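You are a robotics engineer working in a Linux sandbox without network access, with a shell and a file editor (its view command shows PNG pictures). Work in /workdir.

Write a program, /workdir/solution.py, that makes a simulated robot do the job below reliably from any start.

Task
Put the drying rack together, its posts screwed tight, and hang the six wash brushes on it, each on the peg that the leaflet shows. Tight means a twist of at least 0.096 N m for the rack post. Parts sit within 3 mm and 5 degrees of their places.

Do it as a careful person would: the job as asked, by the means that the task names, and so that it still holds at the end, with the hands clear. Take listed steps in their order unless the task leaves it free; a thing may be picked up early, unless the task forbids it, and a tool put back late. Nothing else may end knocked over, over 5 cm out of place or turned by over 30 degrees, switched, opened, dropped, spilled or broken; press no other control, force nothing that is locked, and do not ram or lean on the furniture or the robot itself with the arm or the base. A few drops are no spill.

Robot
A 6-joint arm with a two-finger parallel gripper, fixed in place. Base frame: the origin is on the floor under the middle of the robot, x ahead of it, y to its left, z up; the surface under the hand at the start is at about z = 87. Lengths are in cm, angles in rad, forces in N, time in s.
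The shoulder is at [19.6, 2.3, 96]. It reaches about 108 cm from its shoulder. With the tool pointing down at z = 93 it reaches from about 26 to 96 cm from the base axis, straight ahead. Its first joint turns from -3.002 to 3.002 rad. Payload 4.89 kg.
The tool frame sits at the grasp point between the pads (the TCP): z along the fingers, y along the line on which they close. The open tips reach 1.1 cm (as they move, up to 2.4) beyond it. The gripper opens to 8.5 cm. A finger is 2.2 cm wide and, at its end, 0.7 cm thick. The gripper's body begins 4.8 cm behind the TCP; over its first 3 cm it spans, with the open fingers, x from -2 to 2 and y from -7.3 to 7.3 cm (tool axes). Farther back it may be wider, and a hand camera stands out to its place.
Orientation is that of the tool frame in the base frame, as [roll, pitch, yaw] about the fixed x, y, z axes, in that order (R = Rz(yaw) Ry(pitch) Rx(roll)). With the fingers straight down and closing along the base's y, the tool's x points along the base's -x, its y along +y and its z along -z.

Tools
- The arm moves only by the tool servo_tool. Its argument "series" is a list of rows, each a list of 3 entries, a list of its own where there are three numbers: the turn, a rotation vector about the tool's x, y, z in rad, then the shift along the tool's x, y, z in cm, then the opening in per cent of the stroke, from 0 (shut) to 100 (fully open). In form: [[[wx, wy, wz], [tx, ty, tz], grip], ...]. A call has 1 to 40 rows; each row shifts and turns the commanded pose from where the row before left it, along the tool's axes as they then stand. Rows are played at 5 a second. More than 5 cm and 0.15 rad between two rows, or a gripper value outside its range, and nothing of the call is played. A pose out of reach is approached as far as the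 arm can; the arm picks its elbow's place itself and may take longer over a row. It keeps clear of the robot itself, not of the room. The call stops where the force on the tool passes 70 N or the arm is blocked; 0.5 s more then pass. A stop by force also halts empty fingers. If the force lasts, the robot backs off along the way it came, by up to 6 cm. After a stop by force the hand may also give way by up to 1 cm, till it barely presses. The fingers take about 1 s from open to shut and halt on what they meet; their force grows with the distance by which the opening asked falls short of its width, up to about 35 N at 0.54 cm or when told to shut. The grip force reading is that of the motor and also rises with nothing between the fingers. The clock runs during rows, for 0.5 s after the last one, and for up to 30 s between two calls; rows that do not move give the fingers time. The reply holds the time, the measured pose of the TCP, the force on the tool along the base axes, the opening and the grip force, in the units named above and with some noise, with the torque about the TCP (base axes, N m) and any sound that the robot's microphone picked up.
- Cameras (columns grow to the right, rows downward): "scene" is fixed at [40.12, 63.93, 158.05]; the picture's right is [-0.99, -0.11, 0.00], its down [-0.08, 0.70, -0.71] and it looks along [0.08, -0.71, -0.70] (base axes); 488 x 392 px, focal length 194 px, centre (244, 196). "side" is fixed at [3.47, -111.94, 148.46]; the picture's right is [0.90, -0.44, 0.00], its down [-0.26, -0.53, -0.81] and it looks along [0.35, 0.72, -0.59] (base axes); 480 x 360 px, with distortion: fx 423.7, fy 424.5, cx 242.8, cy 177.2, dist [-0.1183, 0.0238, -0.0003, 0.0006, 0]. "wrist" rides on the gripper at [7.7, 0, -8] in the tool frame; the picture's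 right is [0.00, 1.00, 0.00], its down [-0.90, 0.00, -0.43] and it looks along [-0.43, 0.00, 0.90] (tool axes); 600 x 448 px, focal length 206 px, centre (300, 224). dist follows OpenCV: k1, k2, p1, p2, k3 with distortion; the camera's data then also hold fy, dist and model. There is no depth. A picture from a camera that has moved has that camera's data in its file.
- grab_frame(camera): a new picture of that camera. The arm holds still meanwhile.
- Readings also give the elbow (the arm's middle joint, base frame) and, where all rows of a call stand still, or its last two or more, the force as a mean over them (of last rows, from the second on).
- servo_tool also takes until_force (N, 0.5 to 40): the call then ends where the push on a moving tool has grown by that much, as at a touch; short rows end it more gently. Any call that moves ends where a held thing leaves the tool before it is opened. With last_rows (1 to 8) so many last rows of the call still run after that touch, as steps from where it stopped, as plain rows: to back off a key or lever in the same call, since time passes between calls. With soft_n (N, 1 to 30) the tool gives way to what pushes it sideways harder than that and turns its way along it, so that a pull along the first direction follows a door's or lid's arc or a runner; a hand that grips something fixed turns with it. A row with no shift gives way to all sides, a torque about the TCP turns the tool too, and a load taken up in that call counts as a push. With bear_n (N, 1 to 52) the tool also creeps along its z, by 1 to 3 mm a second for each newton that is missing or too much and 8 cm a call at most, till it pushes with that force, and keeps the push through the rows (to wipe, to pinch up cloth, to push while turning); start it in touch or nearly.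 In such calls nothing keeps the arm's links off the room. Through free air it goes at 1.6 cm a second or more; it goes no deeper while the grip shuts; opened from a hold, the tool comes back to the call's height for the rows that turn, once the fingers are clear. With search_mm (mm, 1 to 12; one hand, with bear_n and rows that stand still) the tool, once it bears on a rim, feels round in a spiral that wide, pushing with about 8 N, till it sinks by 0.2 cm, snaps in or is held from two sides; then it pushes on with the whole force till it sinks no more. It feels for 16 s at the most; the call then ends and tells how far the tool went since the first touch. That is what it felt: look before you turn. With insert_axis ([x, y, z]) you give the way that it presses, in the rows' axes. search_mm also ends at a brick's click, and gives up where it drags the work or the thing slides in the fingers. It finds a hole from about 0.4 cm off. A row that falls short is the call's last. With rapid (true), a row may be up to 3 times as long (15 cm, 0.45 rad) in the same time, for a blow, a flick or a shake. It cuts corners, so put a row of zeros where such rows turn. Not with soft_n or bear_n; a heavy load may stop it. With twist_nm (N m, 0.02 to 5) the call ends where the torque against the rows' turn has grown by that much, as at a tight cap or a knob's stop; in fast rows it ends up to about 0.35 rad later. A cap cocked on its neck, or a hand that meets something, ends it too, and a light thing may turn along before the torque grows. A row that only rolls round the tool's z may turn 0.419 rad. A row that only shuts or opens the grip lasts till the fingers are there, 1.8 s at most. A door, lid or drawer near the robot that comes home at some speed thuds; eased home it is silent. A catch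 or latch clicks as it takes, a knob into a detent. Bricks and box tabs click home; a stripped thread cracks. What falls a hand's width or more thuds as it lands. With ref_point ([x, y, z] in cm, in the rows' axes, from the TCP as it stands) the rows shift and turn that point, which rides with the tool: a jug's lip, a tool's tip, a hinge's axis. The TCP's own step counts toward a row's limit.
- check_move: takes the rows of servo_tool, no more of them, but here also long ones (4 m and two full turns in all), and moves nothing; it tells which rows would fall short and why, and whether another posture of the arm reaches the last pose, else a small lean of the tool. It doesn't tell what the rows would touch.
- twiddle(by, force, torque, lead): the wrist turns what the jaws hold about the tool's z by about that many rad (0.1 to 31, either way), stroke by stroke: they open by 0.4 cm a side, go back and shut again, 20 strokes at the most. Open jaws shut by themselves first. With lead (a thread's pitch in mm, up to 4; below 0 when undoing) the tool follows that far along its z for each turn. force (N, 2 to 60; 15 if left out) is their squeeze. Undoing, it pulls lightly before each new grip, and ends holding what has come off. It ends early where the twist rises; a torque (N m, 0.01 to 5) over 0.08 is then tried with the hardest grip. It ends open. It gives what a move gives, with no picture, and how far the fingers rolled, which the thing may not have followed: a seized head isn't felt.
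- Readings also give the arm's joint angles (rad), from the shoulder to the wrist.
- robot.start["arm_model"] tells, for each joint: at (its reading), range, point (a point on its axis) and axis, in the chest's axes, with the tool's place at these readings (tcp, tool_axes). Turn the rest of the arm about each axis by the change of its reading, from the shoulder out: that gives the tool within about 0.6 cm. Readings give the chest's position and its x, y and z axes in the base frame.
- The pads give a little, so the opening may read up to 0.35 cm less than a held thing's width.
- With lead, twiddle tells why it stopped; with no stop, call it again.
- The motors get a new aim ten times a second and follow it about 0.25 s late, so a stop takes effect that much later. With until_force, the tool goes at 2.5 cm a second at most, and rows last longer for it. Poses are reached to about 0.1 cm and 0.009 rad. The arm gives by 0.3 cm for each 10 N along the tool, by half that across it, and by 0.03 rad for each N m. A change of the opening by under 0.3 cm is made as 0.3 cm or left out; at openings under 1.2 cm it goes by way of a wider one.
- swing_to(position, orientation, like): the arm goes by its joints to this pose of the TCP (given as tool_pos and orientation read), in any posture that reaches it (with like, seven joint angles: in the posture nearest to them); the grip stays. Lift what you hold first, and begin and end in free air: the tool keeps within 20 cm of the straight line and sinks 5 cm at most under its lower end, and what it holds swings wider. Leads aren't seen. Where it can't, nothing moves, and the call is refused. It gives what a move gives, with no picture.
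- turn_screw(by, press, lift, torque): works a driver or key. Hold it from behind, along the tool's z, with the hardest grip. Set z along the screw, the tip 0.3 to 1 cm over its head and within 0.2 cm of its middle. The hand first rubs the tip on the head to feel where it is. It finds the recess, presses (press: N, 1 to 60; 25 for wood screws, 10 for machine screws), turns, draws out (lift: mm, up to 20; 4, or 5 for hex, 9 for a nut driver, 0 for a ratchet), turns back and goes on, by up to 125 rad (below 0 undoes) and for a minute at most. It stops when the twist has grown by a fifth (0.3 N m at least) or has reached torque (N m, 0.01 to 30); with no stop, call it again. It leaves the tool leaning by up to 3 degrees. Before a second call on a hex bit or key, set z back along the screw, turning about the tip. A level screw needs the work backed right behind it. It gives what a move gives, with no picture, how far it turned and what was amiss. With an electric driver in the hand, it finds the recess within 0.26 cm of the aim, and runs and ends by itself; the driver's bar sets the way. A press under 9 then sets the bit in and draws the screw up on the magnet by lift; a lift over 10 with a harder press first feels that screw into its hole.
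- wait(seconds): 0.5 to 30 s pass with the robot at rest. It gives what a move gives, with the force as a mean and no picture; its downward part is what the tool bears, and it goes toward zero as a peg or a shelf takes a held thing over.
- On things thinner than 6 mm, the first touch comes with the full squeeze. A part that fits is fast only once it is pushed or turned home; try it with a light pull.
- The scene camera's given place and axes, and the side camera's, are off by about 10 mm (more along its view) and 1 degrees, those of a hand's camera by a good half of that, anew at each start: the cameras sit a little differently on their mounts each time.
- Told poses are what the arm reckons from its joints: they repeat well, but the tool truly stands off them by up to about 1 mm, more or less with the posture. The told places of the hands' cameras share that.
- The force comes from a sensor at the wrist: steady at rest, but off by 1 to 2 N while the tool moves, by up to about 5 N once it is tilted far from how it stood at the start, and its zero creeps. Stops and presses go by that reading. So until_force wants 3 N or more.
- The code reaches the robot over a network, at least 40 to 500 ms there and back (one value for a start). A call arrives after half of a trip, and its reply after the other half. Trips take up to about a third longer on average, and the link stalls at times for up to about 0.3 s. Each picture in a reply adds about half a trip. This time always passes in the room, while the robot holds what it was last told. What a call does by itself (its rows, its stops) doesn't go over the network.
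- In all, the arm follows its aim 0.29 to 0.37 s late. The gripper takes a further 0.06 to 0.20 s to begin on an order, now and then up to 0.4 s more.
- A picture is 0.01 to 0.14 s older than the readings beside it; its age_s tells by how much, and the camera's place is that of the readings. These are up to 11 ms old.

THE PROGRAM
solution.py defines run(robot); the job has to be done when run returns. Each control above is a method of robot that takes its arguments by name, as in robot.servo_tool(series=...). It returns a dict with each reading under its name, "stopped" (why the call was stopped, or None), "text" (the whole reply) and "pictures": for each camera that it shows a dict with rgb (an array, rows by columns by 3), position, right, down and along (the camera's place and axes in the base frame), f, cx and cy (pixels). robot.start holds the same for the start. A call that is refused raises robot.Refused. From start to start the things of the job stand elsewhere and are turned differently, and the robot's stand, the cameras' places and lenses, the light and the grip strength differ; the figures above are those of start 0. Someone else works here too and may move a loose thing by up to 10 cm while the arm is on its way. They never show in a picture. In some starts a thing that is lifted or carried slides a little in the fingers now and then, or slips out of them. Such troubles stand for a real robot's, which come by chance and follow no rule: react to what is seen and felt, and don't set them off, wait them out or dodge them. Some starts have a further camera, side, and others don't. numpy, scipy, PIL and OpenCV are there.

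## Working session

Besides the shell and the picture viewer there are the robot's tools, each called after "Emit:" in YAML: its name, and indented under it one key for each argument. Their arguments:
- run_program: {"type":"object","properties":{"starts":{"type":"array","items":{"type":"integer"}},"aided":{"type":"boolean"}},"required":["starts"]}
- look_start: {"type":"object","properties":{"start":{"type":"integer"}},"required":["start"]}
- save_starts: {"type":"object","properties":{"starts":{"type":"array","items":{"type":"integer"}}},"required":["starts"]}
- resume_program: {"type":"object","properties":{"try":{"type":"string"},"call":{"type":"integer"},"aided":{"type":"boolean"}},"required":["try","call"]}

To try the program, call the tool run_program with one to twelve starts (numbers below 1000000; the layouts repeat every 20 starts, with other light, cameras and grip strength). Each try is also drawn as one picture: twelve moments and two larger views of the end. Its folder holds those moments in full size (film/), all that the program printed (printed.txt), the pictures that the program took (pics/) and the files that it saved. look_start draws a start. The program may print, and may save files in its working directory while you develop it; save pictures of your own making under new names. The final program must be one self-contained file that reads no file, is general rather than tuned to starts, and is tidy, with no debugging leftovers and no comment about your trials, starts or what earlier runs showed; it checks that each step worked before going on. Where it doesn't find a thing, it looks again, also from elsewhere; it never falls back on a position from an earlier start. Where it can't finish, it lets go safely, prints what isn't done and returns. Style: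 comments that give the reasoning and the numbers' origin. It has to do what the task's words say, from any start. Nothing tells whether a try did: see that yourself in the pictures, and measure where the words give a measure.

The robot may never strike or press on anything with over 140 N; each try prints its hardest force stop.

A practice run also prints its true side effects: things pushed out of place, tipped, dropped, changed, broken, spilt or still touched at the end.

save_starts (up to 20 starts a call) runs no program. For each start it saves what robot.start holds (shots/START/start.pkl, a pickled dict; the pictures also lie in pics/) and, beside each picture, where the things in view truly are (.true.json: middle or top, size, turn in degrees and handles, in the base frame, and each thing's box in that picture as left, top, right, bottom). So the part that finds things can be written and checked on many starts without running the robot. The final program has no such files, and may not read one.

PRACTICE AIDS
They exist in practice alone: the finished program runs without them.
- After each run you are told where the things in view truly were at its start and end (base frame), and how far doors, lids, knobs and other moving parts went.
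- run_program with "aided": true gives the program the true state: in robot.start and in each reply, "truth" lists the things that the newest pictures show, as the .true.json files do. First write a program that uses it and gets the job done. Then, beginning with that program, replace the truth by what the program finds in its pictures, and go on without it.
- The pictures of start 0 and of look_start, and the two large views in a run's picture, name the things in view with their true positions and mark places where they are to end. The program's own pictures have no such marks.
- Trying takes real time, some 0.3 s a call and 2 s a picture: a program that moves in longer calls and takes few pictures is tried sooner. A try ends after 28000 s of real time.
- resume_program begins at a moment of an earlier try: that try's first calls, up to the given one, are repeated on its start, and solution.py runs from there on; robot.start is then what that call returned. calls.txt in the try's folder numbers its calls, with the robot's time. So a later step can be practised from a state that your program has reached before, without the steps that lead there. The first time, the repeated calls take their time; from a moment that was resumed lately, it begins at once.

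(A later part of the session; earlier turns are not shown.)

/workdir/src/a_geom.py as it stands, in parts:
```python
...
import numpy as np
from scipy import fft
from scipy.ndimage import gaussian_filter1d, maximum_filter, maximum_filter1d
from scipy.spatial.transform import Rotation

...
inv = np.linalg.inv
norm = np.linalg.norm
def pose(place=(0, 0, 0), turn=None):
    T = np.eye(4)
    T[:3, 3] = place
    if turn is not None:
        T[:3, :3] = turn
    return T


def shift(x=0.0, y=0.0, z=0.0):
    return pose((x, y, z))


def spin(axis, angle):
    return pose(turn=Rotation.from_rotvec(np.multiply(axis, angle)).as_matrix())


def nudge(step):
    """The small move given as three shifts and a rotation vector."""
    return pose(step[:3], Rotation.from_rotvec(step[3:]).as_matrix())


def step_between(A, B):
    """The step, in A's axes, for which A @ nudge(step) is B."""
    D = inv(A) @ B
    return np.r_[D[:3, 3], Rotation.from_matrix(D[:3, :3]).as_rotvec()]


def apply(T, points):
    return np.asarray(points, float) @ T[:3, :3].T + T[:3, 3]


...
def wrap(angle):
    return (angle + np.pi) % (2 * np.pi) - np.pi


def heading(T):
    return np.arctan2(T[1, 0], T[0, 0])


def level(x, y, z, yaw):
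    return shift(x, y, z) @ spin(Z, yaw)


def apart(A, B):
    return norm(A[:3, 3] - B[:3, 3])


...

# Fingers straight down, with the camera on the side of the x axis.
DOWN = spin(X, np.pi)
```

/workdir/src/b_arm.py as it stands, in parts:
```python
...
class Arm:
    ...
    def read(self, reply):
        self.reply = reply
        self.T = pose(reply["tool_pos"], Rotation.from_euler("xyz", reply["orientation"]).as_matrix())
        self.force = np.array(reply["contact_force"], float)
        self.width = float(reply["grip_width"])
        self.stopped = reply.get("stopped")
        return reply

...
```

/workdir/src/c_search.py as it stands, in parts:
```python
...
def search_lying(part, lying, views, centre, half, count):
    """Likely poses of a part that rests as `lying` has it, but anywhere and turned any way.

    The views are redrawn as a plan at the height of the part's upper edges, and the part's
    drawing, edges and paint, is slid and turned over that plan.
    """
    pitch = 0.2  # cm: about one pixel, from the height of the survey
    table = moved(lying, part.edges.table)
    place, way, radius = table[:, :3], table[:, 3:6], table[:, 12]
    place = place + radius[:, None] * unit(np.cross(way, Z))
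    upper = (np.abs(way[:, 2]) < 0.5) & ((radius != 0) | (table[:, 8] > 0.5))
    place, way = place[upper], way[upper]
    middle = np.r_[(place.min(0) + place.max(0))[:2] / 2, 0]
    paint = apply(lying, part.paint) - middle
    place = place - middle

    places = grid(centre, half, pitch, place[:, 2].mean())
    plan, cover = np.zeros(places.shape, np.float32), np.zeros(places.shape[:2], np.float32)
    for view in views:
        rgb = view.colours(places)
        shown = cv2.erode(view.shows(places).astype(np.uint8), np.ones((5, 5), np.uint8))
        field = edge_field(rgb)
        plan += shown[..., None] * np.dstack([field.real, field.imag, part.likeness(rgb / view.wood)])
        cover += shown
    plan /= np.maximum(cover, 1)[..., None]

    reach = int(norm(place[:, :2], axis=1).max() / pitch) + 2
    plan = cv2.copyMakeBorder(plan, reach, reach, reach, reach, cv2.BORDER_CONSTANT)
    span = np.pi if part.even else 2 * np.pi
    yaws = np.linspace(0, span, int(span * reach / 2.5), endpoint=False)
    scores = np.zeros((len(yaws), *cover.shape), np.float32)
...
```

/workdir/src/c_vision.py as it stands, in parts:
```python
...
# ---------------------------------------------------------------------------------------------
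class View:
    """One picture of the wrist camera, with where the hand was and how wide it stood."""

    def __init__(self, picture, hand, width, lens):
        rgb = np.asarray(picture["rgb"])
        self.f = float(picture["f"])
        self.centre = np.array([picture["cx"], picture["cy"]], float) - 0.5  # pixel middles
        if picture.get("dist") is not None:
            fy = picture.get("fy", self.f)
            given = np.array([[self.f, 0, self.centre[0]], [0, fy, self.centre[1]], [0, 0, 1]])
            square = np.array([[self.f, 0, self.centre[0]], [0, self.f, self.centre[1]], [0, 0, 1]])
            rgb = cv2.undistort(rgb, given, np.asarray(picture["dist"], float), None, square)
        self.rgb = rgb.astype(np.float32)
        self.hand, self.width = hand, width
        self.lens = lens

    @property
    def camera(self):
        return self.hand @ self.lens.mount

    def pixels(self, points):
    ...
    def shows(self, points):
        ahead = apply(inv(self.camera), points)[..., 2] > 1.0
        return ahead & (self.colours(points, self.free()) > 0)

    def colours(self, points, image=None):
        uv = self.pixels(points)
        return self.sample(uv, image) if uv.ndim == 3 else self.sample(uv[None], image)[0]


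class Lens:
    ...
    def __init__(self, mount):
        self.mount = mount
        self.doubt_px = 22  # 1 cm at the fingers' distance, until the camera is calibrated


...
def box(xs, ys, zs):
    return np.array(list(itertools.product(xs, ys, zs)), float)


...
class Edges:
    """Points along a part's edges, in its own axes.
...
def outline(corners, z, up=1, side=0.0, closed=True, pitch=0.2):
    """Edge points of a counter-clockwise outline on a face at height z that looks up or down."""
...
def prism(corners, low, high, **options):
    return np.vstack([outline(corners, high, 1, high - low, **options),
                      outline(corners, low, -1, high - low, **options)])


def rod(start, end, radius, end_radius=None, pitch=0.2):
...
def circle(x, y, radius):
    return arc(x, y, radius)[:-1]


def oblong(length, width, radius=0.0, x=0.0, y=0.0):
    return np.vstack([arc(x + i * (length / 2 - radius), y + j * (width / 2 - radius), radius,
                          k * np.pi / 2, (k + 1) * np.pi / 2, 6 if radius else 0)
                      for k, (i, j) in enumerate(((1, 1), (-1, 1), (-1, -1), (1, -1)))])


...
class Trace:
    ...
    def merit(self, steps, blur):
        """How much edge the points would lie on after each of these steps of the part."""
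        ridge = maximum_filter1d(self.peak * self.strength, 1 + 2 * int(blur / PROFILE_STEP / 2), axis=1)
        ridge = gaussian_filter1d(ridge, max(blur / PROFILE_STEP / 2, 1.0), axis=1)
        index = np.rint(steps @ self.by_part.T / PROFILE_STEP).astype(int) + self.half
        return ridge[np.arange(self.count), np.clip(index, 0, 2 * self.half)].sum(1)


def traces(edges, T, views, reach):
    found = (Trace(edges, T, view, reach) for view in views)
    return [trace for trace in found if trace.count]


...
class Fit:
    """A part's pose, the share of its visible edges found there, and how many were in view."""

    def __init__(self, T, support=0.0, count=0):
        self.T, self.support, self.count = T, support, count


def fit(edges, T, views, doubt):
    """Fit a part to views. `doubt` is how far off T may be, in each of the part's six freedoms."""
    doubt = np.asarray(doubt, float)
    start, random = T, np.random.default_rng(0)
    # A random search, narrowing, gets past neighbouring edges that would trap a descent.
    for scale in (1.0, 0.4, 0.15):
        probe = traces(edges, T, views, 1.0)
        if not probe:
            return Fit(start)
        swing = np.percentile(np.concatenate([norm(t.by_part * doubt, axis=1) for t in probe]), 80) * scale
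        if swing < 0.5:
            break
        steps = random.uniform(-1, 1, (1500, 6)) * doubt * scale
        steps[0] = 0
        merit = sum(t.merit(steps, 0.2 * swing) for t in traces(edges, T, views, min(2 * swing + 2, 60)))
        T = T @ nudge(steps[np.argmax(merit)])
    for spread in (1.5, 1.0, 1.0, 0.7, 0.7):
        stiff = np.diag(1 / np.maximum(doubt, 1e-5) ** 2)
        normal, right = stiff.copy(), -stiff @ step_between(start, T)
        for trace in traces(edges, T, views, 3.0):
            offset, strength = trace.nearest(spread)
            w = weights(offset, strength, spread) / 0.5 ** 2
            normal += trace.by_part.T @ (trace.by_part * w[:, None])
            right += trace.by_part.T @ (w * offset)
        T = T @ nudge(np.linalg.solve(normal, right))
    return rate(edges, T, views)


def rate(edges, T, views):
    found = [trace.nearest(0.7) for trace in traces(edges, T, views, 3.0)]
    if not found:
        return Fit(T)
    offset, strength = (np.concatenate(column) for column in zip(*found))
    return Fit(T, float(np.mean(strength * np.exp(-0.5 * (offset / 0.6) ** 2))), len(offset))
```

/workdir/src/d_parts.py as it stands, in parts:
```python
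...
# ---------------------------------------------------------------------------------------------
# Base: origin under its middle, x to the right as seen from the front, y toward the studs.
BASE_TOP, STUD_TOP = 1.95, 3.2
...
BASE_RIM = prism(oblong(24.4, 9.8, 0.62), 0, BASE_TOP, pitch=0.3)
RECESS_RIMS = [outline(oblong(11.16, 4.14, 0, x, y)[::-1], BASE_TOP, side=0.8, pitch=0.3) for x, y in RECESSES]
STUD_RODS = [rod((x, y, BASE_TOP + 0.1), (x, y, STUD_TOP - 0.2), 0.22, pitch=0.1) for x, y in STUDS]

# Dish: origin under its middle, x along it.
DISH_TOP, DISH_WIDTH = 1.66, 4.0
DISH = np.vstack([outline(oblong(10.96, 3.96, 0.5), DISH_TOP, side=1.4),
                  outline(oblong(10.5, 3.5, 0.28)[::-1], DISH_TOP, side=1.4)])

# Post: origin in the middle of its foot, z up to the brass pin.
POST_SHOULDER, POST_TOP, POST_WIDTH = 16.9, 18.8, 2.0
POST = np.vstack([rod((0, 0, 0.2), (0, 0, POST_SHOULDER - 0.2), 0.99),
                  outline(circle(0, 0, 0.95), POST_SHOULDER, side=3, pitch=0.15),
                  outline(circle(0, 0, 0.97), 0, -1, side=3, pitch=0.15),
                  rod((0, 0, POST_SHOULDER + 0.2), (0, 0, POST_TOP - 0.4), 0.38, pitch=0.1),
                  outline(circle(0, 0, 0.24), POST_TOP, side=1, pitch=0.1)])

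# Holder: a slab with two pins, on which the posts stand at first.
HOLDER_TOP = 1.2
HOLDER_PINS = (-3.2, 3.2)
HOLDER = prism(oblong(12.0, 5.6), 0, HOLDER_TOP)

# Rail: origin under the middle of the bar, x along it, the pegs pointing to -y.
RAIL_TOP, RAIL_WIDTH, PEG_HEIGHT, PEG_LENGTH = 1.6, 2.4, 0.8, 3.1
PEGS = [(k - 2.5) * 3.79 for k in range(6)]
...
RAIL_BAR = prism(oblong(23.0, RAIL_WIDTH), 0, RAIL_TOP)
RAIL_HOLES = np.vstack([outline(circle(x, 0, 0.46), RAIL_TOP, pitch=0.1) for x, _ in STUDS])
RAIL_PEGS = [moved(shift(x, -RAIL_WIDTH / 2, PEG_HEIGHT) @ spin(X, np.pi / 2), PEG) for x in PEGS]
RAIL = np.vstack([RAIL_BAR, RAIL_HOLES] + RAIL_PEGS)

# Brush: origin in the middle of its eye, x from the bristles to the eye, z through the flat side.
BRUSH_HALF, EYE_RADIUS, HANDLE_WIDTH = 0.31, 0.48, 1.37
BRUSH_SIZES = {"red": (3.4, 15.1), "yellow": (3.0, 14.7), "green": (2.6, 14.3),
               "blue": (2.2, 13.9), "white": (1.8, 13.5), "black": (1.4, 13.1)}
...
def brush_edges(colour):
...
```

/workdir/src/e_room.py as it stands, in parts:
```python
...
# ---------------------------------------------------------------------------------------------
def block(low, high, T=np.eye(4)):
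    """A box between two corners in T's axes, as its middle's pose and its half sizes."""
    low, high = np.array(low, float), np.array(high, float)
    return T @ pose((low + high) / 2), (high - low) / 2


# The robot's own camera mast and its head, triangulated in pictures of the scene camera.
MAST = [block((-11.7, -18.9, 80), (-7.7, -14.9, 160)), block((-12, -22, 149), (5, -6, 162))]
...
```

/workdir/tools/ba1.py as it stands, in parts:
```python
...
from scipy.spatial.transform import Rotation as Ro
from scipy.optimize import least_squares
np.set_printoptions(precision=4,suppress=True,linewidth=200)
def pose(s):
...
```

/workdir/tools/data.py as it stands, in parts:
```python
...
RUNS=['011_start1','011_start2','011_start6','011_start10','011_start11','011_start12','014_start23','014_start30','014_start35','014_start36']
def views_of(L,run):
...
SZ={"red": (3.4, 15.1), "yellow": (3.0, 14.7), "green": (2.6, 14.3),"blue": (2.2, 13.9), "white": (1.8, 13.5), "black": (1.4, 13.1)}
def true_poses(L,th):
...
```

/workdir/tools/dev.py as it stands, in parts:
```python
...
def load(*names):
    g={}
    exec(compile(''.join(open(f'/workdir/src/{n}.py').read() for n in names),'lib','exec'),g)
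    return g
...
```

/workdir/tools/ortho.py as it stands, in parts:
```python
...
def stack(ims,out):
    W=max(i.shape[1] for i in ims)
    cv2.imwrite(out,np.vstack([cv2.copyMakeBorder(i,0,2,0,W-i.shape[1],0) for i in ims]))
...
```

View /workdir/my/s.png

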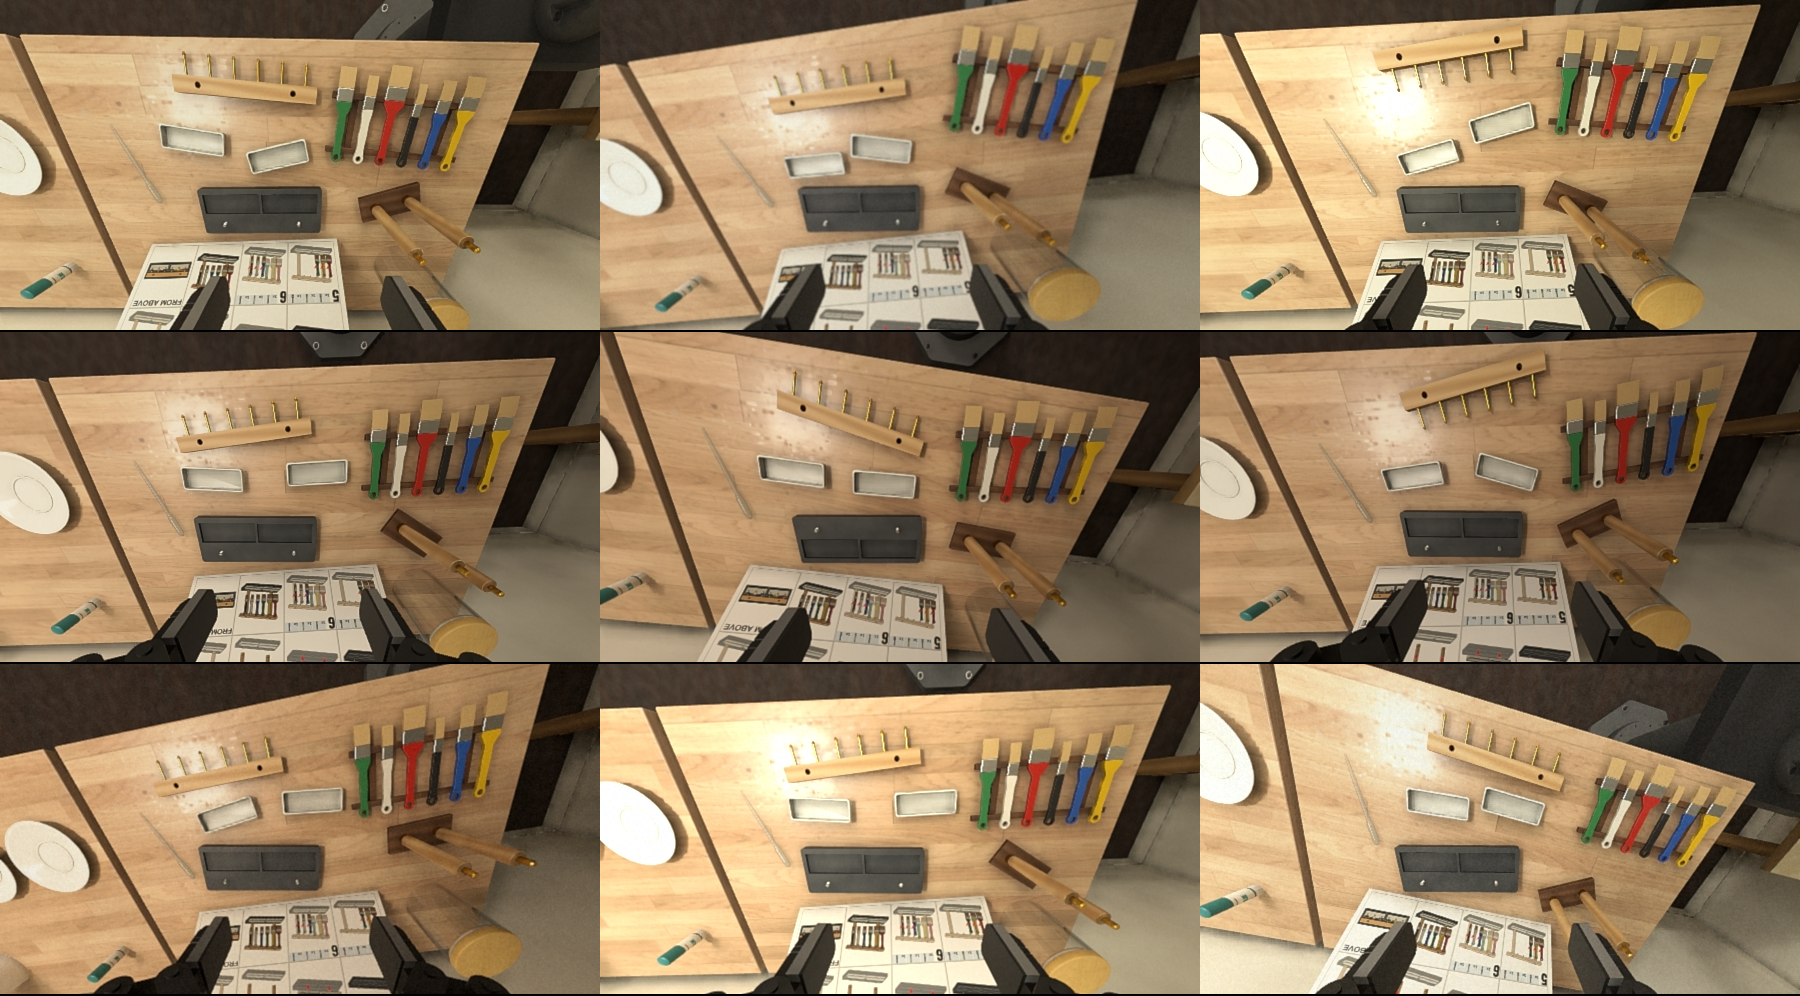

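```bash
cd /workdir/tools; cat > t8.py <<'E'
from data import *
L=load('a_geom','c_vision','d_parts'); globals().update(L)
def feat(rgb):
    l=np.log(rgb+8); return np.stack([l.mean(-1),l[...,0]-l[...,1],l[...,2]-l[...,1]],-1)
def wood(v):
    f=feat(v.rgb[::4,::4]).reshape(-1,3); k=(f[:,0]>np.log(80))&(f[:,1]>.1)&(f[:,1]<.45)&(f[:,2]<-.17)&(f[:,2]>-.6)
    return np.median(f[k],0),k.mean()
P={'base':[(x,y,1.95) for x in np.linspace(-11,11,9) for y in (1.2,3.6,-1.7)],'dish':[(x,y,.5) for x in np.linspace(-4,4,7) for y in (-.8,0,.8)],
'rail':[(x,0,1.6) for x in np.linspace(-6,6,7)],'holder':[(x,y,1.2) for x in (-5.2,0,5.2) for y in (-2,2)],'rest':[(x,y,1.2) for x in (-11.7,11.7) for y in (-4.25,4.25)],'post':[(0,0,z) for z in range(3,15)]}
for c in SZ: P[c]=[(x,0,.31) for x in np.linspace(-6.5,-1.5,8)]
A={}
for r in RUNS:
    V,lens,th=views_of(L,r); T=true_poses(L,th)
    print(r,*[np.r_[wood(v)].round(2) for v in V[:1]+V[3:5]+V[-3:-1]])
    for v in V:
        if v.tag not in('survey','sweep'): continue
        w=wood(v)[0]
        for k in P:
            for t in T.get(k,[]):
                p=apply(t,P[k])
                if v.shows(p).all(): A.setdefault(k,[]).append(np.median(feat(v.colours(p)),0)-w)
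for k,a in A.items(): a=np.array(a); print(k,len(a),np.percentile(a,5,axis=0),np.median(a,0),np.percentile(a,95,axis=0))
E
python3 t8.py
```

```text
011_start1 [ 4.85  0.2  -0.33  0.28] [ 4.9   0.2  -0.34  0.23] [ 5.04  0.2  -0.33  0.38] [ 5.07  0.2  -0.32  0.36] [ 5.05  0.21 -0.34  0.34]
011_start2 [ 5.09  0.19 -0.29  0.23] [ 4.99  0.2  -0.29  0.14] [ 5.06  0.2  -0.29  0.39] [ 5.13  0.2  -0.28  0.33] [ 5.15  0.2  -0.29  0.35]
011_start6 [ 5.04  0.19 -0.34  0.29] [ 5.01  0.19 -0.34  0.16] [ 5.13  0.19 -0.34  0.37] [ 5.19  0.19 -0.34  0.34] [ 5.14  0.2  -0.34  0.34]
011_start10 [ 4.93  0.22 -0.31  0.22] [ 4.87  0.22 -0.32  0.17] [ 5.01  0.22 -0.31  0.39] [ 4.94  0.22 -0.31  0.31] [ 4.9   0.23 -0.32  0.33]
011_start11 [ 4.78  0.23 -0.32  0.34] [ 4.76  0.18 -0.27  0.3 ] [ 4.89  0.22 -0.3   0.51] [ 4.97  0.24 -0.32  0.4 ] [ 4.93  0.24 -0.33  0.36]
011_start12 [ 4.87  0.22 -0.31  0.3 ] [ 4.73  0.22 -0.31  0.22] [ 4.89  0.23 -0.31  0.42] [ 4.89  0.23 -0.31  0.3 ] [ 4.88  0.23 -0.32  0.31]
014_start23 [ 4.88  0.22 -0.31  0.36] [ 4.94  0.23 -0.32  0.48] [ 4.98  0.22 -0.3   0.49] [ 5.09  0.24 -0.34  0.34] [ 4.95  0.25 -0.34  0.32]
014_start30 [ 5.14  0.15 -0.32  0.25] [ 5.2   0.21 -0.33  0.36] [ 5.2   0.2  -0.32  0.33] [ 5.17  0.21 -0.33  0.29] [ 5.16  0.21 -0.33  0.34]
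014_start35 [ 5.13  0.19 -0.29  0.35] [ 5.16  0.19 -0.29  0.34] [ 5.2   0.19 -0.29  0.31] [ 5.12  0.19 -0.29  0.36] [ 5.17  0.2  -0.3   0.29]
014_start36 [ 5.03  0.18 -0.32  0.07] [ 5.16  0.19 -0.31  0.35] [ 5.07  0.19 -0.31  0.33] [ 5.05  0.19 -0.31  0.49] [ 5.05  0.2  -0.32  0.33]
base 39 [-0.746 -0.185  0.169] [-0.597 -0.172  0.215] [-0.4   -0.141  0.237]
dish 97 [ 0.144 -0.178  0.143] [ 0.32  -0.162  0.182] [ 0.448 -0.107  0.214]
rail 41 [-0.007 -0.055 -0.136] [ 0.144  0.009 -0.06 ] [ 0.279  0.079 -0.029]
holder 46 [-0.922  0.063 -0.122] [-0.693  0.125 -0.065] [-0.357  0.165 -0.021]
rest 38 [-0.661 -0.084 -0.313] [-0.352  0.005 -0.029] [-0.097  0.077  0.082]
post 74 [-0.589  0.049 -0.243] [-0.306  0.085 -0.17 ] [-0.052  0.152 -0.102]
red 49 [-0.864  0.062 -0.056] [-0.649  0.813  0.024] [-0.107  1.072  0.18 ]
yellow 39 [-0.629  0.02  -1.501] [-0.322  0.036 -0.989] [-0.139  0.109 -0.052]
green 50 [-1.002 -0.811 -0.282] [-0.429 -0.511 -0.165] [ 0.196 -0.02   0.064]
blue 44 [-1.064 -0.703 -0.008] [-0.534 -0.551  0.753] [-0.256  0.045  0.815]
white 50 [-0.561 -0.184 -0.024] [ 0.304 -0.144  0.152] [0.446 0.021 0.219]
black 48 [-1.292 -0.144 -0.023] [-0.976 -0.096  0.141] [-0.272  0.048  0.207]
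```

```bash
cd /workdir; python3 - <<'E'
import re
s=open('src/c_vision.py').read()
s=s.replace('''        self.hand, self.width = hand, width
        self.lens = lens
''','''        self.hand, self.width = hand, width
        self.lens = lens
        tones = tone(self.rgb[::4, ::4]).reshape(-1, 3)
        # Light wood is about 1.2 times as red, and 0.7 times as blue, as it is green.
        wooden = (tones[:, 0] > np.log(70)) & (np.abs(tones[:, 1:] - (0.25, -0.38)) < (0.17, 0.2)).all(1)
        self.wood = np.median(tones[wooden] if wooden.mean() > 0.02 else tones, axis=0)
''')
s=s.replace('''class View:
''','''def tone(rgb):
    """Brightness, redness and blueness as logarithms, so that light and cast only add to them."""
    logs = np.log(np.maximum(rgb, 0) + 8.0)
    return np.stack([logs.mean(-1), logs[..., 0] - logs[..., 1], logs[..., 2] - logs[..., 1]], -1)


class View:
''')
s=s.replace('''    def __init__(self, T, support=0.0, count=0):
        self.T, self.support, self.count = T, support, count
''','''    def __init__(self, T, support=0.0, count=0):
        self.T, self.support, self.count = T, support, count
        self.sureness = np.zeros((6, 6))  # the inverse covariance of a step from T
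''')
s=s.replace('''        T = T @ nudge(np.linalg.solve(normal, right))
    return rate(edges, T, views)
''','''        T = T @ nudge(np.linalg.solve(normal, right))
    found = rate(edges, T, views)
    found.sureness = normal - stiff
    return found
''')
open('src/c_vision.py','w').write(s)
s=open('src/c_search.py').read()
s=s.replace("part.likeness(rgb / view.wood)","part.likeness(tone(rgb) - view.wood) - 1")
s=s.replace("    pitch = 0.2  # cm: about one pixel, from the height of the survey\n","    pitch = part.grain\n")
open('src/c_search.py','w').write(s)
s=open('src/d_parts.py').read()
s=s[:s.index('# Base: origin')]+'''class Part:
    """What a kind of thing looks like, and the boxes that it fills.

    `paint` are points on its plain faces and `tint` is their tone less the table's. `even` says
    that half a turn about z leaves it the same. `grain` is the step, in cm, of a search for it.
    """

    def __init__(self, name, edges, boxes, paint, tint, even=False, grain=0.2):
        self.name, self.edges, self.boxes = name, Edges(edges), boxes
        self.paint, self.tint, self.even, self.grain = np.array(paint, float), np.array(tint), even, grain

    def likeness(self, tones):
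        # Shade and glare change brightness by a half, and wash out a third of a strong hue.
        spread = np.r_[0.45, np.full(2, 0.07 + 0.3 * norm(self.tint[1:]))]
        return np.exp(-0.5 * (((tones - self.tint) / spread) ** 2).sum(-1))

    def blocks(self, T):
        return [block(low, high, T) for low, high in self.boxes]


'''+s[s.index('# Base: origin'):]
s=s.replace('''
# Dish: origin''','''BASE = Part("base", np.vstack([BASE_RIM, *RECESS_RIMS, *STUD_RODS]), [((-12.2, -4.9, 0), (12.2, 4.9, BASE_TOP))],
            box(np.linspace(-11, 11, 23), (1.0, 1.6, 3.2, 4.2, -4.3), (BASE_TOP,)), (-0.6, -0.17, 0.21), grain=0.4)

# Dish: origin''')
s=s.replace('''DISH = np.vstack([outline(oblong(10.96, 3.96, 0.5), DISH_TOP, side=1.4),
                  outline(oblong(10.5, 3.5, 0.28)[::-1], DISH_TOP, side=1.4)])
''','''DISH_RIMS = np.vstack([outline(oblong(10.96, 3.96, 0.5), DISH_TOP, side=1.4),
                       outline(oblong(10.5, 3.5, 0.28)[::-1], DISH_TOP, side=1.4)])
DISH = Part("dish", DISH_RIMS, [((-5.5, -2, 0), (5.5, 2, DISH_TOP))],
            box(np.linspace(-4.5, 4.5, 13), (-1, 0, 1), (1.0,)), (0.3, -0.16, 0.18), even=True)
''')
s=s.replace('''POST = np.vstack([rod((0, 0, 0.2), (0, 0, POST_SHOULDER - 0.2), 0.99),
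                  outline(circle(0, 0, 0.95), POST_SHOULDER, side=3, pitch=0.15),
                  outline(circle(0, 0, 0.97), 0, -1, side=3, pitch=0.15),
                  rod((0, 0, POST_SHOULDER + 0.2), (0, 0, POST_TOP - 0.4), 0.38, pitch=0.1),
                  outline(circle(0, 0, 0.24), POST_TOP, side=1, pitch=0.1)])
''','''POST_EDGES = np.vstack([rod((0, 0, 0.2), (0, 0, POST_SHOULDER - 0.2), 0.99),
                        outline(circle(0, 0, 0.95), POST_SHOULDER, side=3, pitch=0.15),
                        outline(circle(0, 0, 0.97), 0, -1, side=3, pitch=0.15),
                        rod((0, 0, POST_SHOULDER + 0.2), (0, 0, POST_TOP - 0.4), 0.38, pitch=0.1),
                        outline(circle(0, 0, 0.24), POST_TOP, side=1, pitch=0.1)])
POST = Part("post", POST_EDGES, [((-0.9, -0.9, 0), (0.9, 0.9, POST_SHOULDER)), ((-0.35, -0.35, POST_SHOULDER), (0.35, 0.35, POST_TOP))],
            box((0,), (0,), np.linspace(1, 16, 31)), (-0.2, 0.07, -0.15))
''')
s=s.replace('''HOLDER = prism(oblong(12.0, 5.6), 0, HOLDER_TOP)
''','''HOLDER = Part("holder", prism(oblong(12.0, 5.6), 0, HOLDER_TOP), [((-6, -2.8, 0), (6, 2.8, HOLDER_TOP)), ((-3.5, -0.3, 0), (3.5, 0.3, 2.3))],
              box(np.linspace(-5.3, 5.3, 11), (-2, 2), (HOLDER_TOP,)), (-0.7, 0.125, -0.065), even=True, grain=0.3)

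# Rest: a ladder of two long bars and two low rungs, across which the brushes lie at first.
REST_TOP = 1.2
REST_BARS = [((-12.2, y - 0.5, 0), (12.2, y + 0.5, REST_TOP)) for y in (-4.25, 4.25)]
REST = Part("rest", np.vstack([outline(oblong(24.4, 1.0, 0, 0, y), REST_TOP) for y in (-4.25, 4.25)]),
            REST_BARS + [((x - 0.55, -4, 0), (x + 0.55, 4, 0.6)) for x in (-8, 8)],
            box(np.linspace(-12, 12, 49), (-4.25, 4.25), (REST_TOP,)), (-0.7, 0.125, -0.065), even=True, grain=0.3)
''')
s=s.replace('''RAIL = np.vstack([RAIL_BAR, RAIL_HOLES] + RAIL_PEGS)
''','''RAIL = Part("rail", np.vstack([RAIL_BAR, RAIL_HOLES] + RAIL_PEGS),
            [((-11.5, -1.2, 0), (11.5, 1.2, RAIL_TOP))] + [((x - 0.2, -4.3, 0.6), (x + 0.2, -1.2, 1.0)) for x in PEGS],
            box(np.linspace(-6, 6, 13), (-0.6, 0, 0.6), (RAIL_TOP,)), (0.14, 0.01, -0.06))
''')
s+='''

def brush(colour, tint):
    width, length = BRUSH_SIZES[colour]
    boxes = [((7.4 - length, -0.7, -BRUSH_HALF), (0.9, 0.7, BRUSH_HALF)),
             ((0.94 - length, -width / 2, -BRUSH_HALF), (7.4 - length, width / 2, BRUSH_HALF))]
    return Part(colour + " brush", brush_edges(colour), boxes, box(np.linspace(6 - length, -1, 20), (-0.25, 0.25), (0,)), tint)


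BRUSHES = [brush("red", (-0.65, 0.95, 0.05)), brush("yellow", (-0.35, 0.04, -1.2)), brush("green", (-0.7, -0.65, -0.2)),
           brush("blue", (-0.6, -0.6, 0.77)), brush("white", (0.3, -0.15, 0.16)), brush("black", (-1.05, -0.11, 0.16))]
'''
open('src/d_parts.py','w').write(s)
s=open('src/e_room.py').read()
blk=s[s.index('def block('):s.index("# The robot's own")]
s=s.replace(blk,'')
open('src/e_room.py','w').write(s)
s=open('src/a_geom.py').read()
s=s.replace('# Fingers straight down',blk+'# Fingers straight down').replace("from scipy import fft\n","").replace("from scipy.spatial","from scipy.optimize import least_squares\nfrom scipy.spatial")
open('src/a_geom.py','w').write(s)
E
cd tools; cat > t9.py <<'E'
from data import *
import time
L=load('a_geom','c_vision','c_search','d_parts'); globals().update(L)
for r in RUNS:
    V,lens,th=views_of(L,r); T=true_poses(L,th)['base'][0]
    for v in V:
        if v.tag not in('start','sweep'): continue
        t0=time.time()
        C=v.camera; c=C[:3,3]+C[:3,2]*(87-C[2,3])/C[2,2]
        cand=search_lying(BASE,shift(z=87),[v],c,45,4); t1=time.time()
        out=[]
        for t in cand:
            f=fit(BASE.edges,t,[v],(.6,.6,1,.02,.02,.04)); p=apply(f.T,BASE.paint); p=p[v.shows(p)]
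            lk=BASE.likeness(tone(v.colours(p))-v.wood).mean() if len(p) else 0
            out.append('[%.1f %4.0f s%.2f n%d l%.2f]'%(apart(f.T,T),np.degrees(wrap(heading(f.T)-heading(T))),f.support,f.count,lk))
        print(r,v.tag,'%.2f'%v.shows(apply(T,BASE.paint)).mean(),*out,'%.1f %.1f'%(t1-t0,time.time()-t1))
E
python3 t9.py
```

```text
011_start1 start 0.87 [0.4    0 s0.78 n371 l0.83] [0.4 -180 s0.57 n317 l0.85] [17.1 -171 s0.27 n282 l0.09] [27.0 -180 s0.33 n181 l0.09] 0.9 0.1
011_start1 sweep 1.00 [0.3   -0 s0.82 n366 l0.73] [0.5 -180 s0.56 n351 l0.71] [29.9 -118 s0.70 n137 l0.10] [26.9 -118 s0.58 n152 l0.09] 0.8 0.1
011_start1 sweep 1.00 [0.7   -0 s0.88 n347 l0.83] [0.8  180 s0.66 n358 l0.82] [22.7  -96 s0.48 n163 l0.11] [46.2   56 s0.40 n342 l0.15] 0.8 0.1
011_start2 start 0.43 [58.0    7 s0.46 n329 l0.55] [1.9    1 s0.66 n263 l0.67] [6.7    1 s0.40 n358 l0.44] [50.1   96 s0.57 n199 l0.28] 0.8 0.1
011_start2 sweep 0.43 [2.4    1 s0.62 n196 l0.65] [1.3 -180 s0.59 n153 l0.95] [41.0 -114 s0.70 n119 l0.56] [24.1 -130 s0.32 n258 l0.36] 0.8 0.1
011_start2 sweep 1.00 [1.0   -0 s0.62 n471 l0.93] [0.9  180 s0.64 n471 l0.92] [40.5  -89 s0.30 n323 l0.09] [62.6  107 s0.25 n140 l0.60] 0.8 0.1
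011_start6 start 1.00 [0.8   -0 s0.71 n348 l0.85] [2.0 -180 s0.55 n319 l0.85] [10.7    0 s0.41 n271 l0.56] [5.3 -177 s0.43 n373 l0.78] 0.8 0.1
011_start6 sweep 0.85 [0.5    0 s0.72 n275 l0.80] [0.9  179 s0.54 n292 l0.82] [33.4 -112 s0.57 n181 l0.21] [23.9 -111 s0.63 n159 l0.23] 0.8 0.1
011_start6 sweep 1.00 [1.2    0 s0.83 n471 l0.93] [1.3  180 s0.75 n471 l0.93] [4.9 -176 s0.51 n471 l0.79] [37.2  -93 s0.36 n373 l0.03] 0.8 0.1
011_start10 start 0.57 [1.4   -1 s0.70 n250 l0.98] [1.3 -178 s0.54 n268 l0.82] [38.5  -89 s0.30 n335 l0.05] [12.9  -11 s0.50 n296 l0.44] 0.8 0.1
011_start10 sweep 0.64 [1.8    1 s0.60 n373 l0.56] [26.5  -93 s0.62 n215 l0.19] [0.8  180 s0.65 n334 l0.79] [30.0  -93 s0.58 n205 l0.24] 0.8 0.1
011_start10 sweep 1.00 [1.3   -0 s0.74 n416 l0.92] [1.4 -180 s0.68 n416 l0.87] [5.9    1 s0.43 n416 l0.76] [12.5   -0 s0.53 n269 l0.60] 0.8 0.1
011_start11 start 0.58 [0.6   -1 s0.84 n311 l0.96] [1.2  180 s0.58 n309 l0.83] [11.5   -1 s0.55 n394 l0.64] [12.1 -179 s0.40 n389 l0.52] 0.8 0.1
011_start11 sweep 0.90 [1.4  179 s0.63 n396 l0.59] [1.3   -1 s0.67 n387 l0.75] [24.0   77 s0.47 n260 l0.01] [27.2   76 s0.47 n232 l0.07] 0.8 0.1
011_start11 sweep 1.00 [1.2   -0 s0.70 n416 l0.64] [1.6  179 s0.59 n416 l0.56] [52.2  -98 s0.27 n417 l0.12] [45.5   83 s0.48 n256 l0.01] 0.8 0.1
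011_start12 start 0.97 [1.7   -0 s0.80 n443 l0.96] [1.4  180 s0.60 n431 l0.77] [59.8 -133 s0.54 n154 l0.17] [34.8 -178 s0.47 n206 l0.44] 0.9 0.2
011_start12 sweep 0.72 [3.8   -1 s0.56 n389 l0.64] [2.6  179 s0.62 n376 l0.82] [33.4  -97 s0.36 n285 l0.16] [39.8  -96 s0.27 n271 l0.20] 0.9 0.1
011_start12 sweep 1.00 [1.7   -1 s0.73 n444 l0.95] [2.1  180 s0.62 n444 l0.82] [13.0   -0 s0.53 n387 l0.57] [10.8 -178 s0.50 n296 l0.47] 0.9 0.1
014_start23 start 0.51 [2.3   -0 s0.55 n335 l0.59] [1.7 -180 s0.59 n295 l0.81] [47.3    8 s0.33 n386 l0.10] [48.8    9 s0.34 n368 l0.11] 0.9 0.2
014_start23 sweep 1.00 [2.9   -0 s0.54 n335 l0.53] [2.5  180 s0.48 n331 l0.56] [10.2   -1 s0.43 n321 l0.29] [8.1   -1 s0.46 n213 l0.31] 0.9 0.1
014_start23 sweep 1.00 [3.1    1 s0.63 n473 l0.80] [1.8  179 s0.64 n472 l0.87] [3.9  180 s0.49 n451 l0.75] [28.3  -93 s0.58 n173 l0.30] 0.9 0.1
014_start30 start 0.32 [64.9    2 s0.37 n392 l0.34] [85.5  -30 s0.24 n309 l0.32] [70.2    2 s0.36 n321 l0.35] [73.9    1 s0.26 n389 l0.34] 0.8 0.2
014_start30 sweep 0.95 [0.8   -0 s0.74 n453 l0.86] [1.8  180 s0.64 n443 l0.88] [27.3  -94 s0.61 n204 l0.13] [12.8   -2 s0.40 n365 l0.62] 0.8 0.2
014_start30 sweep 1.00 [0.8   -0 s0.74 n490 l0.96] [0.8  180 s0.60 n492 l0.93] [13.0   -1 s0.44 n437 l0.70] [5.4    1 s0.47 n485 l0.78] 0.8 0.2
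014_start35 start 0.97 [0.9   -1 s0.91 n340 l0.97] [0.9  180 s0.58 n334 l0.95] [37.7  167 s0.59 n160 l0.32] [33.0  -13 s0.54 n93 l0.37] 0.9 0.1
014_start35 sweep 1.00 [1.0   -1 s0.75 n435 l0.90] [0.7  179 s0.48 n499 l0.75] [10.2   -1 s0.41 n451 l0.55] [29.3 -134 s0.51 n190 l0.38] 0.9 0.2
014_start35 sweep 1.00 [0.7   -1 s0.85 n350 l0.93] [1.5  179 s0.54 n348 l0.75] [4.9  179 s0.54 n342 l0.77] [35.9 -111 s0.47 n301 l0.10] 0.8 0.2
014_start36 start 0.59 [1.7 -174 s0.35 n229 l0.68] [1.7    2 s0.53 n200 l0.64] [28.9  167 s0.60 n195 l0.02] [39.6 -149 s0.47 n235 l0.30] 0.9 0.1
014_start36 sweep 1.00 [0.6   -2 s0.59 n309 l0.79] [3.5  180 s0.57 n184 l0.41] [3.0  180 s0.41 n440 l0.58] [47.2   -9 s0.49 n180 l0.14] 0.8 0.1
014_start36 sweep 1.00 [1.4   -0 s0.76 n401 l0.89] [1.7  179 s0.57 n411 l0.73] [58.2  -98 s0.57 n155 l0.04] [51.2  173 s0.34 n413 l0.20] 0.8 0.2
```

```bash
cd /workdir; cat >> src/c_vision.py <<'E'


def calibrate(lens, things, views, doubt):
    """Find the camera's true place on the hand from things that lie on the table.

    `things` are pairs of edges and a pose; their better poses are returned. Each thing is fitted
    to each view by itself. With the right mount all these fits tell of the same pose.
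    """
    sightings = []
    for (k, (edges, T)), view in itertools.product(enumerate(things), views):
        found = fit(edges, T, [view], doubt)
        if found.support > 0.4 and found.count > 0.25 * len(edges.table):
            # The arm's own errors, 0.04 cm and 0.002 rad, bound what one view can tell.
            sureness = inv(inv(found.sureness + 1e-3 * np.eye(6)) + np.diag(np.repeat([0.04, 0.002], 3) ** 2))
            sightings.append((k, view, inv(view.camera) @ found.T, np.linalg.cholesky(sureness).T))

    def poses(p):
        return [shift(*own[:2], p[6]) @ T @ spin(Z, own[2]) for (_, T), own in zip(things, p[7:].reshape(-1, 3))]

    def misfit(p):
        mount, placed = lens.mount @ nudge(p[:6]), poses(p)
        told = step_between(lens.told, mount) / np.repeat([0.8, 0.012], 3)
        return np.concatenate([told, p[6:] / 3.0] + [root @ step_between(seen, inv(view.hand @ mount) @ placed[k])
                                                     for k, view, seen, root in sightings])

    p = least_squares(misfit, np.zeros(7 + 3 * len(things)), x_scale="jac").x
    p = least_squares(misfit, p, x_scale="jac", loss="cauchy", f_scale=2.0).x
    lens.mount = lens.mount @ nudge(p[:6])
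    return poses(p), np.abs(misfit(p)[7 + 3 * len(things):]), len(sightings)
E
sed -i 's/        self.mount = mount$/        self.told = self.mount = mount/' src/c_vision.py
cd tools; cat > t10.py <<'E'
from data import *
import time
L=load('a_geom','c_vision','c_search','d_parts'); globals().update(L)
RIM=Edges(BASE_RIM); CAL={}
for r in RUNS:
    V,lens,th=views_of(L,r); TT=true_poses(L,th); T0=TT['base'][0]
    t0=time.time()
    v=[v for v in V if v.tag=='survey'][0]
    cand=search_lying(BASE,shift(z=87),[v],T0[:2,3],20,4)
    f=max((fit(BASE.edges,t,[v],(.6,.6,1,.02,.02,.04)) for t in cand),key=lambda f:f.support)
    T=level(*f.T[:2,3],87,heading(f.T))
    W=[v]+[v for v in V if v.tag=='cal']
    for n in range(2,len(W)+1):
        (T,),res,ns=calibrate(lens,[(RIM,T)],W[:n],(2,2,1.5,.015,.015,.03) if n<4 else (1,1,1,.01,.01,.02))
    print(r,'rim ',ns,len(W),step_between(lens.told,lens.mount)*[1,1,1,100,100,100],'err',step_between(T0,T)[[0,1,2,5]],'res %.2f %.2f'%(np.median(res),res.max()),'%.1f'%(time.time()-t0))
    lens.doubt_px=4
    fs=[fit(BASE.edges,T@spin(Z,a),W,(.1,.1,0,0,0,.01)) for a in (0,np.pi)]; T=max(fs,key=lambda f:f.support).T
    for i in range(2): (T,),res,ns=calibrate(lens,[(BASE.edges,T)],W,(.2,.2,.2,.005,.005,.005))
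    print(r,'base',ns,len(W),step_between(lens.told,lens.mount)*[1,1,1,100,100,100],'err',step_between(T0,T)[[0,1,2,5]],'res %.2f %.2f'%(np.median(res),res.max()),'%.1f'%(time.time()-t0),[round(f.support,2) for f in fs])
    CAL[r]=(lens.mount.copy(),T.copy())
    things=[(BASE.edges,T)]+[(P.edges,shift(z=T[2,3]-87)@t) for P,k in ((DISH,'dish'),(RAIL,'rail')) for t in TT[k]]
    for i in range(2):
        Ts,res,ns=calibrate(lens,things,W,(.2,.2,.2,.005,.005,.015)); things=[(e,t) for (e,_),t in zip(things,Ts)]
    print(r,'all ',ns,len(W),step_between(lens.told,lens.mount)*[1,1,1,100,100,100],'err',step_between(T0,Ts[0])[[0,1,2,5]],'res %.2f %.2f'%(np.median(res),res.max()),'%.1f'%(time.time()-t0))
pickle.dump(CAL,open('cal.pkl','wb'))
E
python3 t10.py
```

```text
011_start1 rim  10 10 [-0.257 -0.757 -0.013 -1.17  -0.026  0.421] err [ 0.088 -0.03  -0.007 -0.003] res 0.33 1.53 3.3
011_start1 base 10 10 [-0.276 -0.731  0.025 -1.056  0.109  0.192] err [ 0.071 -0.033 -0.038 -0.   ] res 0.33 1.59 4.9 [0.85, 0.57]
011_start1 all  38 10 [-0.269 -0.704  0.045 -0.925  0.044  0.331] err [ 0.081 -0.034 -0.046 -0.002] res 0.34 5.67 8.2
011_start2 rim  8 8 [ 0.244 -0.027 -0.558 -0.388 -0.482  0.275] err [-0.047  0.059 -0.039  0.008] res 0.35 4.66 2.0
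011_start2 base 8 8 [ 0.242  0.038 -0.603 -0.285 -0.453  0.221] err [-0.048  0.055  0.03   0.008] res 0.38 3.83 3.1 [0.76, 0.52]
011_start2 all  31 8 [ 0.283  0.018 -0.472 -0.167 -0.715  0.664] err [-0.021  0.059 -0.064  0.003] res 0.59 6.13 6.0
011_start6 rim  7 9 [ 0.391  0.519 -0.171 -0.065  0.229  1.041] err [-0.366  0.483  0.196  0.002] res 3.69 17.73 2.2
011_start6 base 7 9 [ 0.401  0.444 -0.135  0.054  0.12   0.724] err [-0.307  0.365  0.126  0.003] res 0.72 4.08 3.3 [0.53, 0.4]
011_start6 all  32 9 [ 0.118  0.116 -0.141  0.006  0.05   0.586] err [-0.01   0.054  0.021  0.005] res 0.78 16.15 6.5
011_start10 rim  3 7 [-0.105  3.374 -0.395  0.66  -0.158 -1.378] err [0.955 2.784 1.071 0.01 ] res 2.78 24.37 1.7
011_start10 base 3 7 [-0.034  1.45  -0.571  0.382  0.898 -1.308] err [0.57  1.057 0.293 0.011] res 2.06 26.73 2.6 [0.46, 0.31]
011_start10 all  14 7 [ 0.117  1.364 -1.116 -0.081  0.681  0.257] err [ 0.46   0.49   0.885 -0.007] res 1.29 9.26 4.8
011_start11 rim  9 9 [-0.093 -0.181  1.616 -0.683  0.299 -0.099] err [ 0.018  0.011 -0.007 -0.003] res 0.35 2.71 2.3
011_start11 base 9 9 [-0.081 -0.136  1.639 -0.522  0.291 -0.202] err [ 0.017  0.013 -0.016 -0.003] res 0.37 3.22 3.7 [0.81, 0.52]
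011_start11 all  34 9 [-0.088 -0.133  1.689 -0.446  0.304 -0.211] err [ 0.019  0.012 -0.051 -0.003] res 0.32 5.61 7.0
011_start12 rim  2 8 [-0.077  2.723 -0.997 -0.315  0.931 -0.666] err [-0.534  1.198  0.873 -0.003] res 4.24 50.67 2.2
011_start12 base 7 8 [ 0.233  1.21  -0.427 -1.295 -0.129 -0.51 ] err [-0.358  0.372  0.111 -0.007] res 2.01 4.21 3.3 [0.38, 0.29]
011_start12 all  29 8 [ 0.049  0.994 -0.439 -1.318 -0.21  -0.734] err [-0.173  0.152  0.057 -0.004] res 0.84 7.10 6.6
014_start23 rim  8 8 [-0.064  0.571 -1.513 -1.539 -0.024  0.694] err [0.029 0.008 0.437 3.128] res 0.45 7.19 2.1
014_start23 base 8 8 [-0.072  0.474 -1.08  -1.262  0.142  0.206] err [ 0.004  0.013 -0.008 -0.009] res 0.38 4.00 3.1 [0.59, 0.78]
014_start23 all  31 8 [-0.058  0.475 -1.044 -1.23   0.106  0.198] err [ 0.002  0.015 -0.029 -0.009] res 0.36 5.53 5.8
014_start30 rim  7 7 [-0.618  0.267 -0.338 -0.514  0.106  0.076] err [-0.037  0.015  0.042 -0.009] res 0.40 3.09 1.7
014_start30 base 7 7 [-0.613  0.321 -0.353 -0.421  0.183 -0.226] err [-0.044  0.014  0.077 -0.006] res 0.30 3.01 2.7 [0.81, 0.52]
014_start30 all  27 7 [-0.611  0.32  -0.27  -0.316  0.037  0.179] err [-0.018  0.022  0.006 -0.011] res 0.44 6.59 5.3
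014_start35 rim  8 8 [ 0.32   0.342  0.195 -0.538 -0.022 -0.206] err [ 0.02  -0.019  0.023 -0.007] res 0.35 1.83 2.0
014_start35 base 8 8 [ 0.283  0.342  0.193 -0.525  0.174 -0.424] err [ 0.004 -0.025  0.023 -0.004] res 0.37 2.26 3.1 [0.82, 0.57]
014_start35 all  31 8 [ 0.258  0.361  0.183 -0.491  0.271 -0.49 ] err [ 0.001 -0.022  0.042 -0.003] res 0.37 4.55 5.6
014_start36 rim  4 4 [ 0.31  -0.465 -0.884 -0.085  0.336 -0.28 ] err [-0.045 -0.037 -0.036 -0.008] res 0.51 3.64 0.9
014_start36 base 4 4 [ 0.326 -0.435 -0.911 -0.048  0.307 -0.339] err [-0.049 -0.024  0.003 -0.007] res 0.20 1.19 1.5 [0.84, 0.57]
014_start36 all  15 4 [ 0.351 -0.447 -0.869  0.051  0.257 -0.461] err [-0.048 -0.007 -0.027 -0.006] res 0.30 2.50 2.8
```

```bash
cd /workdir; python3 - <<'E'
s=open('src/c_vision.py').read()
old=s[s.index("    # A random search, narrowing"):s.index("    for spread in (1.5")]
new='''    # A random search, narrowing round its best tries, gets past the neighbouring edges that
    # would trap a descent.
    for scale in (1.0, 0.3):
        probe = traces(edges, T, views, 1.0)
        if not probe:
            return Fit(start)
        swing = np.percentile(np.concatenate([norm(t.by_part * doubt, axis=1) for t in probe]), 80) * scale
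        if swing < 0.5:
            break
        found, steps = traces(edges, T, views, min(2 * swing + 2, 60)), np.zeros((1, 6))
        for width in (1.0, 0.4, 0.2, 0.1):
            tries = np.repeat(steps, 1200 // len(steps), axis=0)
            steps = np.vstack([steps, tries + random.uniform(-1, 1, tries.shape) * doubt * scale * width])
            steps = np.clip(steps, -1.2 * doubt * scale, 1.2 * doubt * scale)
            steps = steps[np.argsort(-sum(t.merit(steps, 0.25 * swing * width) for t in found))[:40]]
        T = T @ nudge(steps[0])
'''
s=s.replace(old,new)
open('src/c_vision.py','w').write(s)
E
cd tools; cat > t11.py <<'E'
from data import *
import time
L=load('a_geom','c_vision','c_search','d_parts'); globals().update(L)
for r in RUNS:
    V,lens,th=views_of(L,r); TT=true_poses(L,th); T0=TT['base'][0]
    t0=time.time(); out=[]
    for v in [v for v in V if v.tag=='survey'][:1]+[v for v in V if v.tag=='cal']:
        cand=search_lying(BASE,shift(z=87),[v],T0[:2,3],10,3)
        fs=[fit(BASE.edges,t,[v],(1.5,1.2,2,.015,.015,.03)) for t in cand]
        a=max([f.support for f in fs if abs(wrap(heading(f.T)-heading(T0)))<.2]+[0]); b=max([f.support for f in fs if abs(wrap(heading(f.T)-heading(T0)))>.2]+[0])
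        out.append('%.2f/%.2f'%(a,b))
    print(r,*out,'%.1f'%(time.time()-t0))
E
python3 t11.py; python3 t10.py | grep base
```

```text
011_start1 0.85/0.64 0.90/0.67 0.85/0.50 0.81/0.57 0.94/0.69 0.91/0.68 0.93/0.54 0.83/0.49 0.97/0.60 0.89/0.51 4.0
011_start2 0.75/0.58 0.85/0.58 0.73/0.55 0.88/0.59 0.89/0.67 0.88/0.57 0.77/0.45 0.84/0.57 3.0
011_start6 0.86/0.65 0.85/0.67 0.75/0.53 0.88/0.68 0.93/0.69 0.93/0.75 0.84/0.53 0.77/0.21 0.85/0.61 3.5
011_start10 0.85/0.61 0.90/0.66 0.81/0.51 0.91/0.53 0.92/0.67 0.84/0.49 0.87/0.51 2.6
011_start11 0.81/0.61 0.88/0.57 0.81/0.51 0.87/0.60 0.92/0.59 0.89/0.50 0.75/0.37 0.85/0.67 0.69/0.49 3.4
011_start12 0.84/0.61 0.85/0.58 0.81/0.55 0.91/0.60 0.91/0.69 0.78/0.55 0.95/0.42 0.79/0.61 2.8
014_start23 0.83/0.67 0.83/0.62 0.78/0.56 0.89/0.67 0.90/0.72 0.93/0.61 0.67/0.51 0.87/0.55 3.0
014_start30 0.81/0.57 0.88/0.69 0.80/0.52 0.92/0.68 0.92/0.60 0.79/0.45 0.87/0.56 2.7
014_start35 0.86/0.61 0.92/0.55 0.78/0.51 0.78/0.51 0.91/0.70 0.84/0.46 0.74/0.55 0.90/0.51 3.3
014_start36 0.85/0.66 0.80/0.56 0.93/0.52 0.78/0.49 1.7
011_start1 base 10 10 [-0.275 -0.729  0.028 -1.046  0.106  0.2  ] err [ 0.072 -0.033 -0.04  -0.001] res 0.32 1.62 6.0 [0.85, 0.57]
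011_start2 base 8 8 [ 0.243  0.042 -0.608 -0.28  -0.458  0.227] err [-0.047  0.054  0.037  0.008] res 0.34 3.90 4.2 [0.76, 0.52]
011_start6 base 9 9 [ 0.088  0.092 -0.223 -0.106  0.128  0.543] err [0.    0.046 0.089 0.006] res 0.32 2.44 4.6 [0.84, 0.55]
011_start10 base 7 7 [ 0.575  0.294 -0.702 -0.16   0.713  0.153] err [-0.007  0.004  0.045 -0.006] res 0.39 2.48 3.2 [0.85, 0.55]
011_start11 base 9 9 [-0.088 -0.136  1.639 -0.52   0.339 -0.287] err [ 0.022  0.012 -0.016 -0.002] res 0.34 3.03 4.9 [0.81, 0.52]
011_start12 base 8 8 [-0.037  0.854 -0.516 -1.472 -0.194 -0.756] err [-0.068  0.056  0.09  -0.004] res 0.25 2.67 3.3 [0.82, 0.51]
014_start23 base 8 8 [-0.072  0.482 -1.088 -1.251  0.14   0.207] err [ 0.004  0.012  0.002 -0.009] res 0.42 3.32 4.0 [0.8, 0.58]
014_start30 base 7 7 [-0.616  0.324 -0.354 -0.414  0.211 -0.277] err [-0.047  0.015  0.078 -0.006] res 0.30 3.45 3.1 [0.81, 0.52]
014_start35 base 8 8 [ 0.283  0.342  0.192 -0.525  0.172 -0.414] err [ 0.005 -0.024  0.025 -0.004] res 0.35 2.30 3.3 [0.82, 0.57]
014_start36 base 4 4 [-1.406  1.554 -1.069  0.005  0.263 -0.389] err [-1.786 -1.74   1.019 -0.006] res 0.36 5.06 1.8 [0.64, 0.45]
```

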